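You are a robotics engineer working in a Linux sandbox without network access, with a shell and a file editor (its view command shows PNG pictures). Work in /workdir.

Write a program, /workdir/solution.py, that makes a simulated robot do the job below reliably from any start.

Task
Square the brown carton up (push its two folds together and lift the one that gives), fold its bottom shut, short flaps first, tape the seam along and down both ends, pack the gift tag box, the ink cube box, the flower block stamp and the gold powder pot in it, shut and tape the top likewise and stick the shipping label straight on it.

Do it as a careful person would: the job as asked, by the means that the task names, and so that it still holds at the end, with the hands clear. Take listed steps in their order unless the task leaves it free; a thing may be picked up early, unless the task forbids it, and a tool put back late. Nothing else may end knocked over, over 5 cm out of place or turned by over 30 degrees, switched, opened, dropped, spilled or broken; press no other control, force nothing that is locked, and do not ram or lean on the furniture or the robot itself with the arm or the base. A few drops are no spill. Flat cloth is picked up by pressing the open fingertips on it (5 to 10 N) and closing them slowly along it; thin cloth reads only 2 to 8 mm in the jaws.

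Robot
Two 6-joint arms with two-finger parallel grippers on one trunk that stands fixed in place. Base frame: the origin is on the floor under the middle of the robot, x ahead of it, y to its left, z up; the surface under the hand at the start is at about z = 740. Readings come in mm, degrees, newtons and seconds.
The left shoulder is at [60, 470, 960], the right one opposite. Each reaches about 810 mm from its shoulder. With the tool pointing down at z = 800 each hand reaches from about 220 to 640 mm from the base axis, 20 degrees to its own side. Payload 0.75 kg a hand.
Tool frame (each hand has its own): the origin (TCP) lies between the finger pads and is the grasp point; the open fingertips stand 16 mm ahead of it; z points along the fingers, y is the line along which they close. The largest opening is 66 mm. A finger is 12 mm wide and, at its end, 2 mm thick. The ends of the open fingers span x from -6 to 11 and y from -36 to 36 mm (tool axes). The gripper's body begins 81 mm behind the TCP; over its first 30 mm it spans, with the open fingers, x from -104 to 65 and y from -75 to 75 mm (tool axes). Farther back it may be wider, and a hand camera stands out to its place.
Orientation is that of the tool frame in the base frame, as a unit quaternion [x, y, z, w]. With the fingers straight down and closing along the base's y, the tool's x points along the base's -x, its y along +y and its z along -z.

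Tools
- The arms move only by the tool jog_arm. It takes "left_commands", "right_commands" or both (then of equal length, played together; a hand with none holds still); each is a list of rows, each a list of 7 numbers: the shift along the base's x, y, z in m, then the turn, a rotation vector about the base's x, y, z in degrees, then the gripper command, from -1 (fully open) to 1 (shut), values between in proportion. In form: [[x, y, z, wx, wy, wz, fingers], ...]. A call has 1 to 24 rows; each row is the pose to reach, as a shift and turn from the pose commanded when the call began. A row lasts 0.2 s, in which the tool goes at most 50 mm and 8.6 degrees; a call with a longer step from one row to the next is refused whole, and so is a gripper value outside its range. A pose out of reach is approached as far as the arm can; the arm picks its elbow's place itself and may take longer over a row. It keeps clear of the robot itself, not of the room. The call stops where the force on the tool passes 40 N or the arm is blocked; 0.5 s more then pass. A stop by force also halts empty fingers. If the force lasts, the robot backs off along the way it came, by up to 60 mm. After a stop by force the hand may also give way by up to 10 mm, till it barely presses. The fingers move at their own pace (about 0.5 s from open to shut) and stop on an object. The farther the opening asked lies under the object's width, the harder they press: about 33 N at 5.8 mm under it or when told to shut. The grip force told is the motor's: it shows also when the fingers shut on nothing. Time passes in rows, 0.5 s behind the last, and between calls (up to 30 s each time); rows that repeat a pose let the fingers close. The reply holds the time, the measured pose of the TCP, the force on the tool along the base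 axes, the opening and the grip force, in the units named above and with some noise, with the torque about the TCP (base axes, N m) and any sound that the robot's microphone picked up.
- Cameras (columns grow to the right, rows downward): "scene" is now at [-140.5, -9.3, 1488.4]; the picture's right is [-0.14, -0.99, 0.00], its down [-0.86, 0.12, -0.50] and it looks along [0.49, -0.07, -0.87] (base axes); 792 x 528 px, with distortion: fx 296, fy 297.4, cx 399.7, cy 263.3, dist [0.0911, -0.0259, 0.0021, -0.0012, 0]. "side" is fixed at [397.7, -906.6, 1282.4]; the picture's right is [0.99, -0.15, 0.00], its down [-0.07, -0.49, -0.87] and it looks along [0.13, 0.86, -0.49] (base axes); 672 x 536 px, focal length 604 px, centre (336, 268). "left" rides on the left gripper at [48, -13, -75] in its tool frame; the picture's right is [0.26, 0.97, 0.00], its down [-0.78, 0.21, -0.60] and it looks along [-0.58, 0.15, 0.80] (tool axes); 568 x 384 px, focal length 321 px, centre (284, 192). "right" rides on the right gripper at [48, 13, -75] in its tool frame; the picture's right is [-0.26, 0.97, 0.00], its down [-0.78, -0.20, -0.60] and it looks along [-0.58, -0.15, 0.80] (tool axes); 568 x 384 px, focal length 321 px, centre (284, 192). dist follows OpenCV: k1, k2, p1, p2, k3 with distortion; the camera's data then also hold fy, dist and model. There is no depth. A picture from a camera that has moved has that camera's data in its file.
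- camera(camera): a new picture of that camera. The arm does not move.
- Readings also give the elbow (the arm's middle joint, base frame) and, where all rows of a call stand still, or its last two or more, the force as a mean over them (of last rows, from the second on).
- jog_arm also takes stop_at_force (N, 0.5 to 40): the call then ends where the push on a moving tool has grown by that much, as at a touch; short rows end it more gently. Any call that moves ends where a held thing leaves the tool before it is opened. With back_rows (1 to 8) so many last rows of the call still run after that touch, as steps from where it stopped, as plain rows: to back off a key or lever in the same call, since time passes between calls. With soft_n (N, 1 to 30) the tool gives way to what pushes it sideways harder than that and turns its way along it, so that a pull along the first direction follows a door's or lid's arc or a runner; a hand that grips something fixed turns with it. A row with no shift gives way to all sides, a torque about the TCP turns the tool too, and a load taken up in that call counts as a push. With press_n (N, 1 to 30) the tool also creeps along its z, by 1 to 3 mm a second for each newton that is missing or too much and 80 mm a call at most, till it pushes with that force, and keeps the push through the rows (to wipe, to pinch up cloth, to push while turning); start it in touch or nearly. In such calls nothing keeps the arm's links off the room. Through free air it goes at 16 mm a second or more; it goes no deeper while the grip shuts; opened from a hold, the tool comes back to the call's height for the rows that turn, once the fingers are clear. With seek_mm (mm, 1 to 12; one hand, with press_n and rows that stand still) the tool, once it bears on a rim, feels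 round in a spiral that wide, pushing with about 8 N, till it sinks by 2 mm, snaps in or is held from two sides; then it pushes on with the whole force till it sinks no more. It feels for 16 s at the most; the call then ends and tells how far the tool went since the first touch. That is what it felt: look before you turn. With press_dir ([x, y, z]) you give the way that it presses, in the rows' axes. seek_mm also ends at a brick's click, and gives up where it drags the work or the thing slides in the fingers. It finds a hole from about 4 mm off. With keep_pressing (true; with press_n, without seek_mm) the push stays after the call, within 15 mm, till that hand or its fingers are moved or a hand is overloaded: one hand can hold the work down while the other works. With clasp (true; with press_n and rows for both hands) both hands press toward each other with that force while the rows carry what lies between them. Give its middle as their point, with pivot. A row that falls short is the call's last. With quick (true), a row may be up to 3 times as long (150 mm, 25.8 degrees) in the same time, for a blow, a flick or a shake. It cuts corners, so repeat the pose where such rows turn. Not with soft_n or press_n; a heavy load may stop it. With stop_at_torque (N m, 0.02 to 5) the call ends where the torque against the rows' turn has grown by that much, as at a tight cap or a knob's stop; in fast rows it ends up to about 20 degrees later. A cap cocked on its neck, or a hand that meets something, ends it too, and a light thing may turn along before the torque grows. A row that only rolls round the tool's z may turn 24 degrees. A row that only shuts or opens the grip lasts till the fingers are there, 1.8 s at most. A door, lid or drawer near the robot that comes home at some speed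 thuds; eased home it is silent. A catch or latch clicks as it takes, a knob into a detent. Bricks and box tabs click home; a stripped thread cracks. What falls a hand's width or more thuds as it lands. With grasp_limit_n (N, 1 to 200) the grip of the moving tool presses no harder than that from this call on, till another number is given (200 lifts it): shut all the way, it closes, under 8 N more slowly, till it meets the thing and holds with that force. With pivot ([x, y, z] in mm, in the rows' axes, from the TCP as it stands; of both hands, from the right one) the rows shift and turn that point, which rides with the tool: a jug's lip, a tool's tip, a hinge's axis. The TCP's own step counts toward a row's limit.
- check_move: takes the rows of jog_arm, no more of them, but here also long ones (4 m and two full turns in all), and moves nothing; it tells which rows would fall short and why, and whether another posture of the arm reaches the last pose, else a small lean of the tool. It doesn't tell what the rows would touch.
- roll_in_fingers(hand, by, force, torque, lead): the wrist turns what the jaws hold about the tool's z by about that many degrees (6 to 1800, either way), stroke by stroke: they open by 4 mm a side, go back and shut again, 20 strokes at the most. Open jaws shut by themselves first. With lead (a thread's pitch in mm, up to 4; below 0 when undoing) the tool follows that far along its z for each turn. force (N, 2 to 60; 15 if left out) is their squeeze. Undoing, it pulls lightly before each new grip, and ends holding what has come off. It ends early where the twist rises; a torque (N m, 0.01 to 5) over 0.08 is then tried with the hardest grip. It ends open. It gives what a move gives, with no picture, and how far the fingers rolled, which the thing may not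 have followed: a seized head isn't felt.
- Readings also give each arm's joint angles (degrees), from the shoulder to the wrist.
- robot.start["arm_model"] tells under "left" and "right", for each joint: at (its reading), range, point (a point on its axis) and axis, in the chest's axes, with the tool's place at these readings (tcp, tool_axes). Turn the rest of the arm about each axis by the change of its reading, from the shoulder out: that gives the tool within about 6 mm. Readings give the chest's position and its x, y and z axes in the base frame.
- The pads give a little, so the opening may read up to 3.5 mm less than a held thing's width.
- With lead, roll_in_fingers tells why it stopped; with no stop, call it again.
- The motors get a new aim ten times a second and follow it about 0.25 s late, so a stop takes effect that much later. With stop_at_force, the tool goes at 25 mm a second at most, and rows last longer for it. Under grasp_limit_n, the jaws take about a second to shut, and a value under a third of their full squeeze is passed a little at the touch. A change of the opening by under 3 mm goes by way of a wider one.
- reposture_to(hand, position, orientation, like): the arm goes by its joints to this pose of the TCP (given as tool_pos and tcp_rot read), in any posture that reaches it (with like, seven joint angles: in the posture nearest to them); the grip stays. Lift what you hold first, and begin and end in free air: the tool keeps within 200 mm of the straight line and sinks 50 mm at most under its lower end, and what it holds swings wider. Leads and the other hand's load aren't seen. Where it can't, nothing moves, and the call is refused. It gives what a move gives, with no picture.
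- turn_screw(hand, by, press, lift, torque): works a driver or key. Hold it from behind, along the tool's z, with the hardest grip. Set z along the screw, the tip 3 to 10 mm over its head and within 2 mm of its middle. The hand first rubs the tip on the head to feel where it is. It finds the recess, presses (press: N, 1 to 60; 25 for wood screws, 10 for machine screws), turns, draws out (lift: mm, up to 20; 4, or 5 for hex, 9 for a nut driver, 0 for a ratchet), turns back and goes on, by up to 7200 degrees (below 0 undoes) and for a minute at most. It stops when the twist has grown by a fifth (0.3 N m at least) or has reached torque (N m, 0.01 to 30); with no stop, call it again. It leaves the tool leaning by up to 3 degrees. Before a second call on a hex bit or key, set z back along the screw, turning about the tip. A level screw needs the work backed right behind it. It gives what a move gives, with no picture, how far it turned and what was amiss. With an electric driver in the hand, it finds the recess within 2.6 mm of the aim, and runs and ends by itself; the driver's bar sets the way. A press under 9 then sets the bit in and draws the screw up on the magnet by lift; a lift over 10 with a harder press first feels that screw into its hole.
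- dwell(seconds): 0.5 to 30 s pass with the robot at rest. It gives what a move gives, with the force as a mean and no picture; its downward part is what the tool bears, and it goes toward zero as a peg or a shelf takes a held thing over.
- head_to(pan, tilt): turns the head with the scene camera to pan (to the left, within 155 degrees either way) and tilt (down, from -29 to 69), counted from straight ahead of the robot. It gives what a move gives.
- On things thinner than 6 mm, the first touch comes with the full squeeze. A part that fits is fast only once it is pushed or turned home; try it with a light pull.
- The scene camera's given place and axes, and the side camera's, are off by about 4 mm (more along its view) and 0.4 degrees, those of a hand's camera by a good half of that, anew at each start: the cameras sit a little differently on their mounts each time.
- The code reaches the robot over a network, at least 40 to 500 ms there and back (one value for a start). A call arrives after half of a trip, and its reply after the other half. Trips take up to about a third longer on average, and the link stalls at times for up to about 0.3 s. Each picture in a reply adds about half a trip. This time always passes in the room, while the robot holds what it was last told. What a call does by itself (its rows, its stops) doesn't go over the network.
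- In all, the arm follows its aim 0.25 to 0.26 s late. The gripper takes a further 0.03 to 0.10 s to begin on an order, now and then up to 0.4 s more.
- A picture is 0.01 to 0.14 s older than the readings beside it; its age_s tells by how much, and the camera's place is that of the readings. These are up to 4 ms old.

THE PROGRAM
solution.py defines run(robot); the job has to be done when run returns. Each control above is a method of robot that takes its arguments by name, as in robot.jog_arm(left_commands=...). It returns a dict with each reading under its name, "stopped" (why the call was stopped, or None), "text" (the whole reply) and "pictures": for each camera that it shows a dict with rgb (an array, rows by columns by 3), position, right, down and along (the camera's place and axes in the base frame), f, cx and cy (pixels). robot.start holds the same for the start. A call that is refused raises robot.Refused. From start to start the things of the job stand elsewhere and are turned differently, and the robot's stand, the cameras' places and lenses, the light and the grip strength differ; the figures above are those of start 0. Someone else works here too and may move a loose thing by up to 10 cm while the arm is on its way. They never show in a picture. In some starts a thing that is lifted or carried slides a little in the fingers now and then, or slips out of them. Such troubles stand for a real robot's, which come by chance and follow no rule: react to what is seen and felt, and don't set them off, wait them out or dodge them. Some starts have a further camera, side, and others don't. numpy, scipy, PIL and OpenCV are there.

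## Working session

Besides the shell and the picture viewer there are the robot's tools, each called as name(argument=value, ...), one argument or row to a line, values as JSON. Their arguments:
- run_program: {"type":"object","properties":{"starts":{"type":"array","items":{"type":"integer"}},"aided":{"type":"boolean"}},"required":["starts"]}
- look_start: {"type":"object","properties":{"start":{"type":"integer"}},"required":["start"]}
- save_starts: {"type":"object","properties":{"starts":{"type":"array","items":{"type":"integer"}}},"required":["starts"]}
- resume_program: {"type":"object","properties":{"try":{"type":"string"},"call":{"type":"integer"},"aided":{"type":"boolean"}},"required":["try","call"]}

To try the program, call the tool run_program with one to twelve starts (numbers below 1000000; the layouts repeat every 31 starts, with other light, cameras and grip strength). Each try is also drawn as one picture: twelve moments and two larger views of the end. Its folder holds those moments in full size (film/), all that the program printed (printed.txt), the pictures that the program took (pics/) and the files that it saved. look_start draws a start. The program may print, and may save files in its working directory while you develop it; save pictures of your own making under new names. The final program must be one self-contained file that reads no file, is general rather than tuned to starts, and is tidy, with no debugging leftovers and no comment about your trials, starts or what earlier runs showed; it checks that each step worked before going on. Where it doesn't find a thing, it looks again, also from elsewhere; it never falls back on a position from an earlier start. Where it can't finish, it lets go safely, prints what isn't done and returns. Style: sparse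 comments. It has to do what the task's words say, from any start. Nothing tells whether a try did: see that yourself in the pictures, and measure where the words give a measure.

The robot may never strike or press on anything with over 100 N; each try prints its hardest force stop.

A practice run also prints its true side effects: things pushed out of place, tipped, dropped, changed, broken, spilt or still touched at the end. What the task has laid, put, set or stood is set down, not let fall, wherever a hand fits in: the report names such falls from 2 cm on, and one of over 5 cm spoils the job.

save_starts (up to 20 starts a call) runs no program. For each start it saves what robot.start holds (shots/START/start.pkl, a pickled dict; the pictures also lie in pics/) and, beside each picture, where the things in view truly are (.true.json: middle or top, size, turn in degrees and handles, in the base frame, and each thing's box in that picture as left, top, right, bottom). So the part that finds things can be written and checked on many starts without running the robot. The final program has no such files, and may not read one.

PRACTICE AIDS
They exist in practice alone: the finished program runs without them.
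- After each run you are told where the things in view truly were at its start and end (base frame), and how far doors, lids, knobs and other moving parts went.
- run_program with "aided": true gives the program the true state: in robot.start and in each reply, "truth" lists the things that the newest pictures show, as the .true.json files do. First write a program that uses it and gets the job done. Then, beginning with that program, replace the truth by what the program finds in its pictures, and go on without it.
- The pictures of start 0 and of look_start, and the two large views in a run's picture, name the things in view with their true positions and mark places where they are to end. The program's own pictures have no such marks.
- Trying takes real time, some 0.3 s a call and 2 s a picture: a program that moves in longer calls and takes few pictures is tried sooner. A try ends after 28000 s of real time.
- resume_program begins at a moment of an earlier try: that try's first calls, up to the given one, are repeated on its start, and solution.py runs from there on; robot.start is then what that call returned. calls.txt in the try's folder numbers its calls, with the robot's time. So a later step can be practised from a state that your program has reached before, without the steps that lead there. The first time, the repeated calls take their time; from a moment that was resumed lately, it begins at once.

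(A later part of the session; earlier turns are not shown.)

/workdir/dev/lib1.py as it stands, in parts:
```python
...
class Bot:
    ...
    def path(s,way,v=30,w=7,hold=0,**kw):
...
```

View /workdir/dev/o.png

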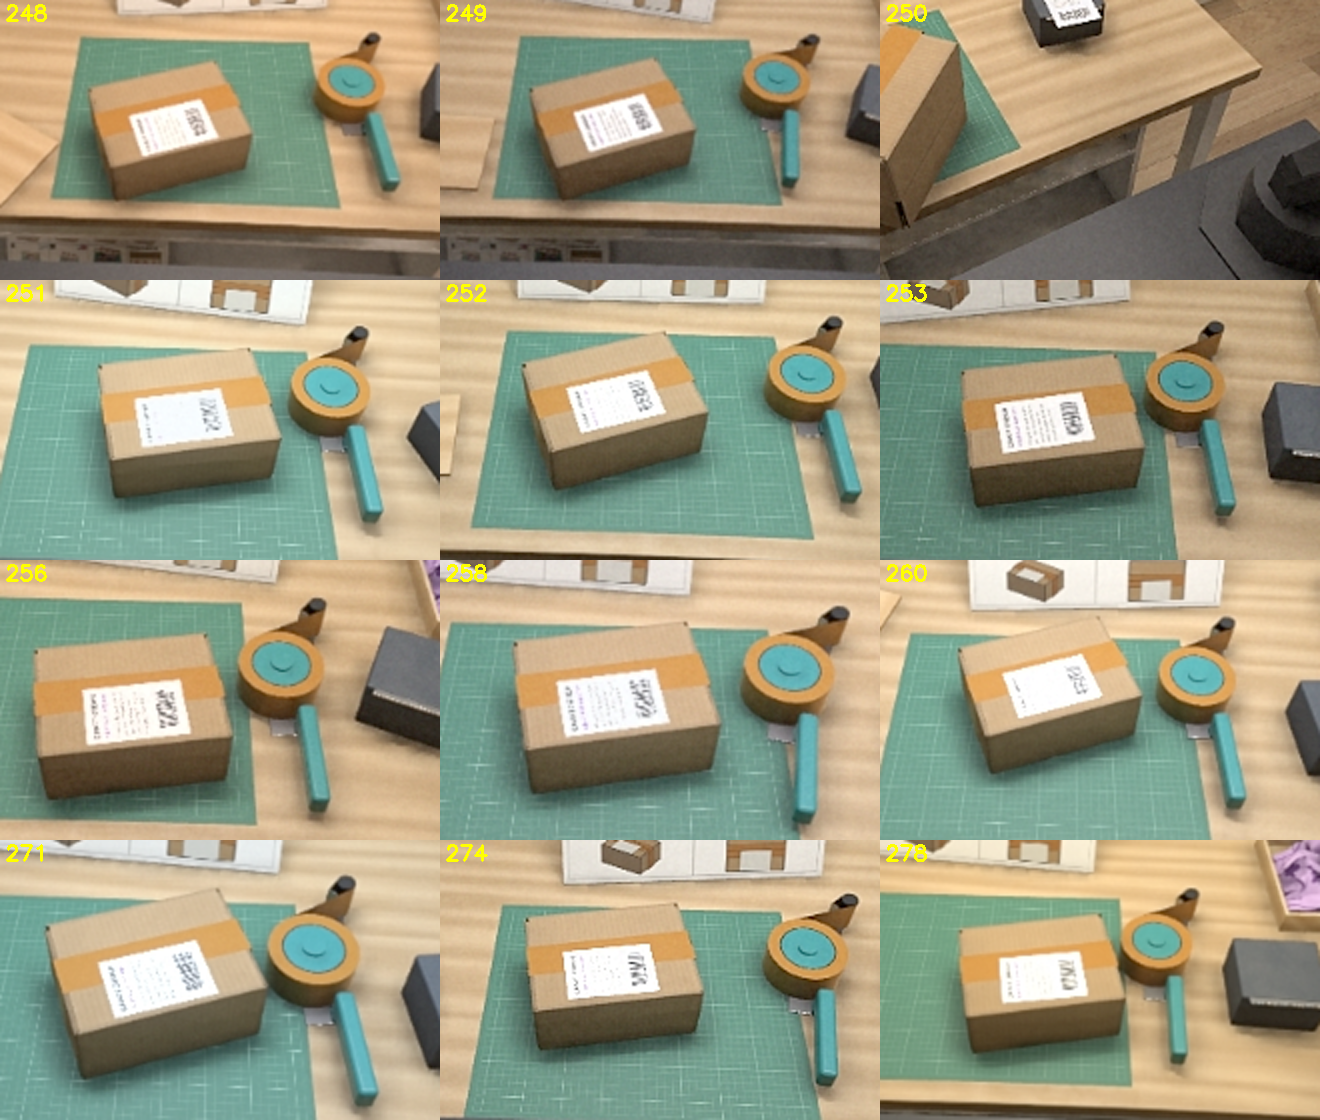

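View /workdir/runs/085_start250/film.png

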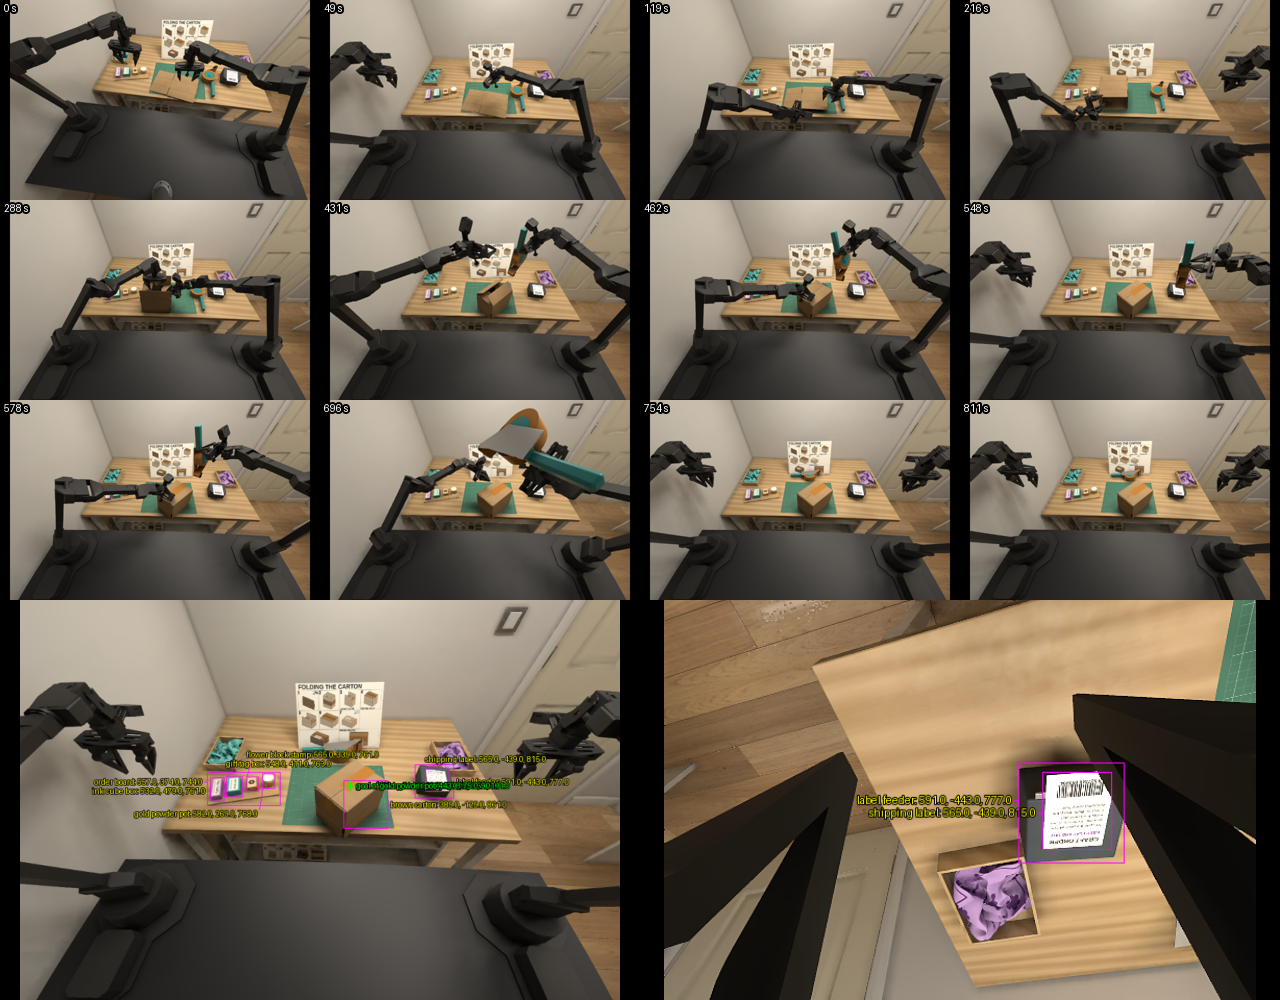

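```bash
cd /workdir && python3 - <<'E'
import cv2,glob,numpy as np,os
rows=[]
for s in (248,249,251,252,253,256,258,260,271,274,278):
    fs={int(os.path.basename(f)[:3]):f for f in glob.glob(f'runs/085_start{s}/pics/*_scene.png')}
    pairs=[n for n in sorted(fs) if n+1 in fs]
    print(s,pairs)
    pairs=[n for n in pairs if n>150][:-1]
    pick=[pairs[0],pairs[-1]]
    for n in pick:
        im=cv2.imread(fs[n]); im=cv2.resize(im[205:355,360:520],None,fx=1.5,fy=1.5,interpolation=cv2.INTER_CUBIC); im=np.clip(255*(im/255.)**0.7,0,255).astype(np.uint8); cv2.putText(im,f'{s}:{n}',(5,20),0,0.6,(0,255,255),2); rows.append(im)
while len(rows)%6: rows.append(np.zeros_like(rows[0]))
cv2.imwrite('dev/o.png',np.vstack([np.hstack(rows[i:i+6]) for i in range(0,len(rows),6)]))
E
```

```text
248 [197, 222, 261, 426, 453, 516]
249 [201, 231, 256, 299, 475, 500, 571]
251 [222, 249, 297, 466, 492, 555]
252 [207, 234, 278, 440, 467, 537]
253 [201, 228, 278, 430, 456, 538]
256 [232, 259, 309, 467, 494, 569]
258 [210, 237, 287, 449, 475, 557]
260 [215, 242, 293, 449, 476, 552]
271 [109, 237, 264, 313, 482, 509, 580]
274 [224, 251, 301, 467, 493, 560]
278 [222, 249, 297, 458, 485]
```

View /workdir/dev/o.png

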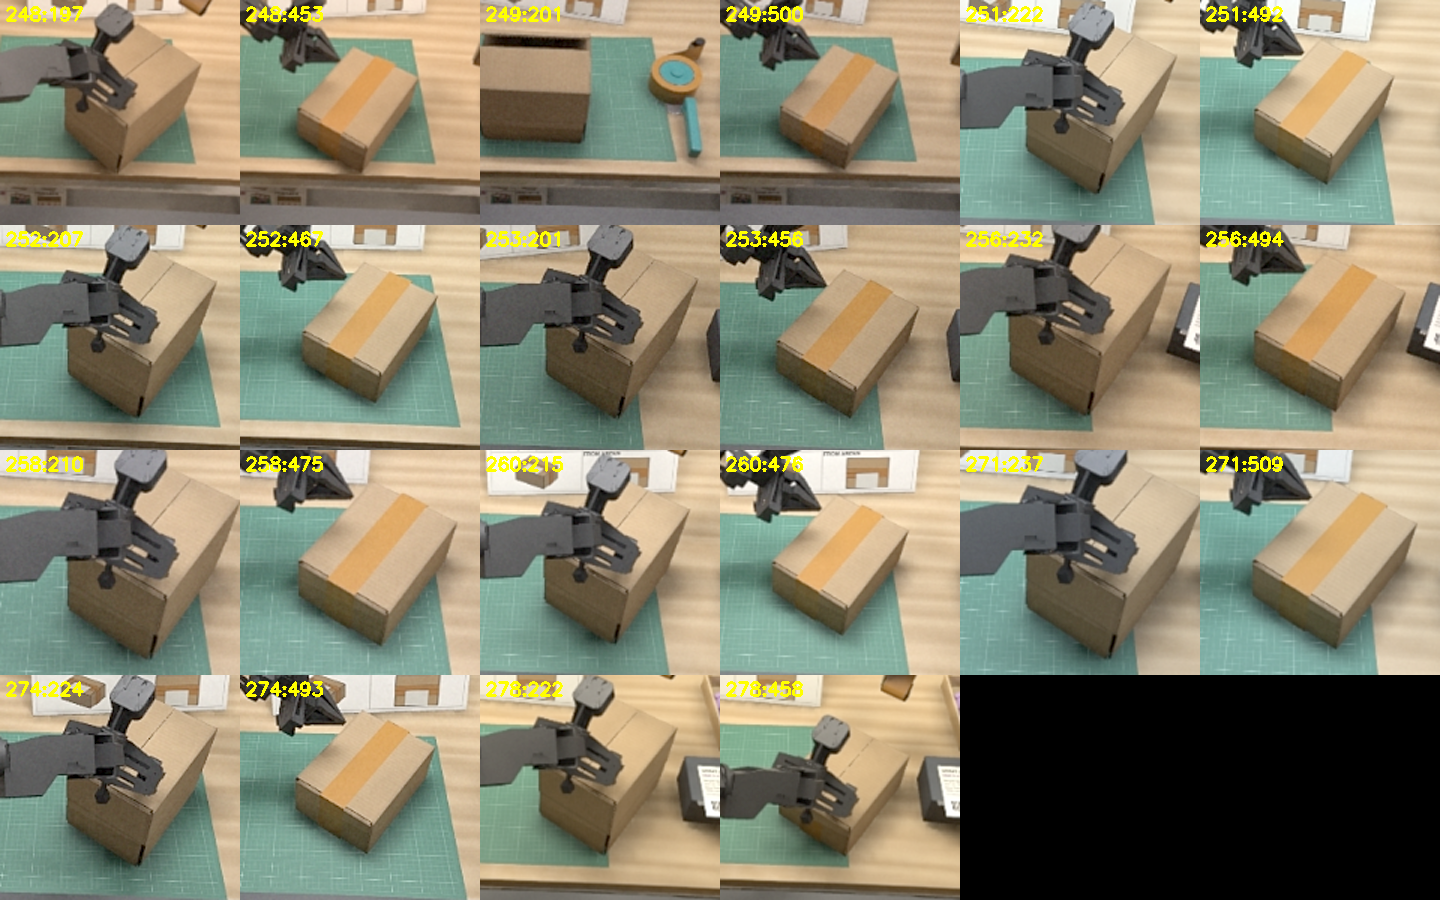

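```bash
cd /workdir && python3 - <<'E'
import cv2,numpy as np
rows=[]
for s,n in ((248,222),(249,256),(251,249),(252,234),(253,228),(256,259),(258,237),(260,242),(271,264),(274,251),(278,249),(278,485)):
    im=cv2.imread(f'runs/085_start{s}/pics/{n:03d}_scene.png'); im=cv2.resize(im[195:355,360:520],None,fx=2,fy=2,interpolation=cv2.INTER_CUBIC); im=np.clip(255*(im/255.)**0.7,0,255).astype(np.uint8); cv2.putText(im,f'{s}:{n}',(5,20),0,0.6,(0,255,255),2); rows.append(im)
cv2.imwrite('dev/o.png',np.vstack([np.hstack(rows[i:i+4]) for i in range(0,12,4)]))
E
cmp solution.py dev/final_085.py
```

```text
(no output)
```

View /workdir/dev/o.png

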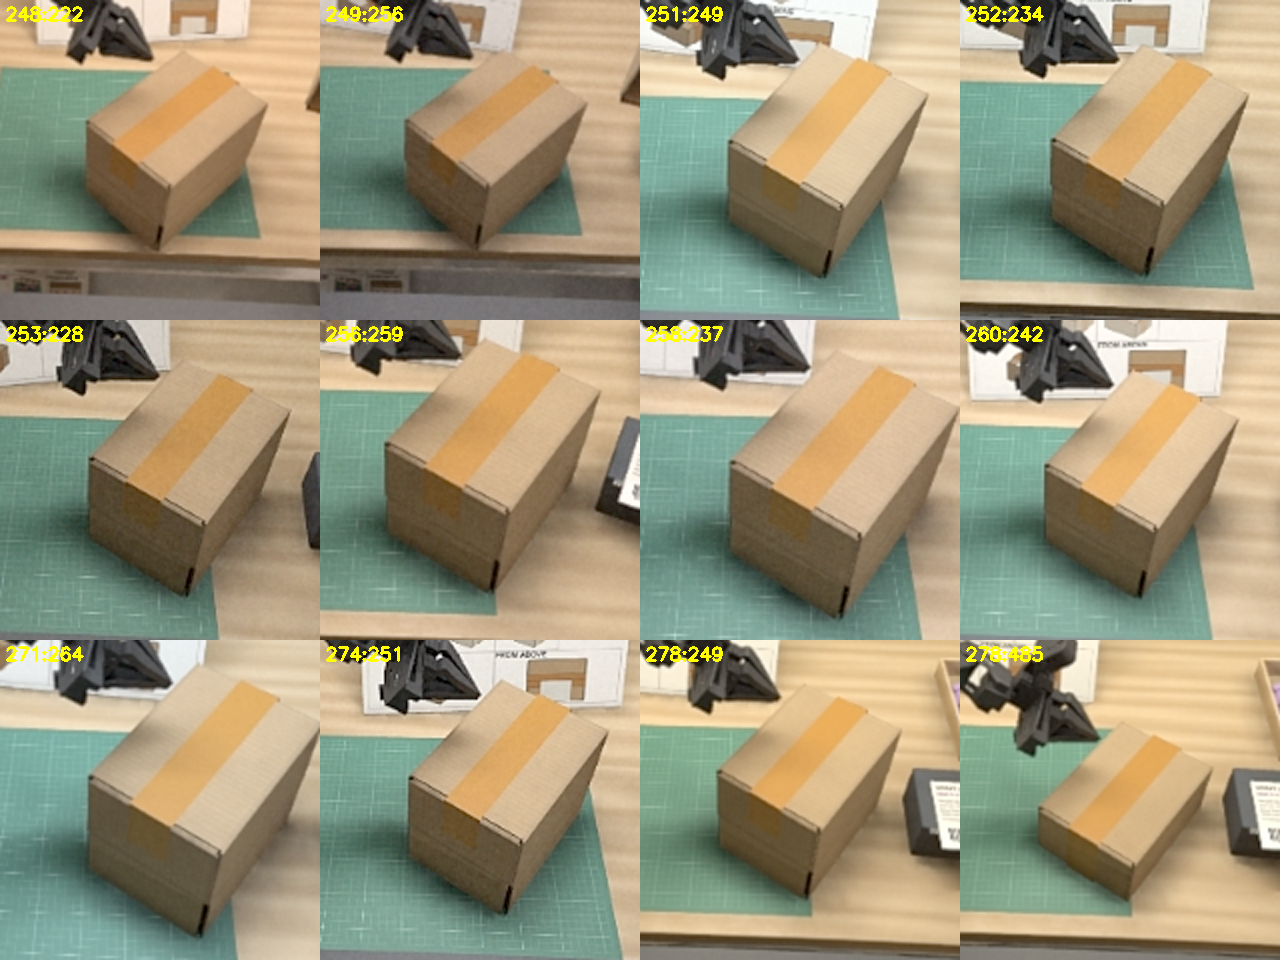

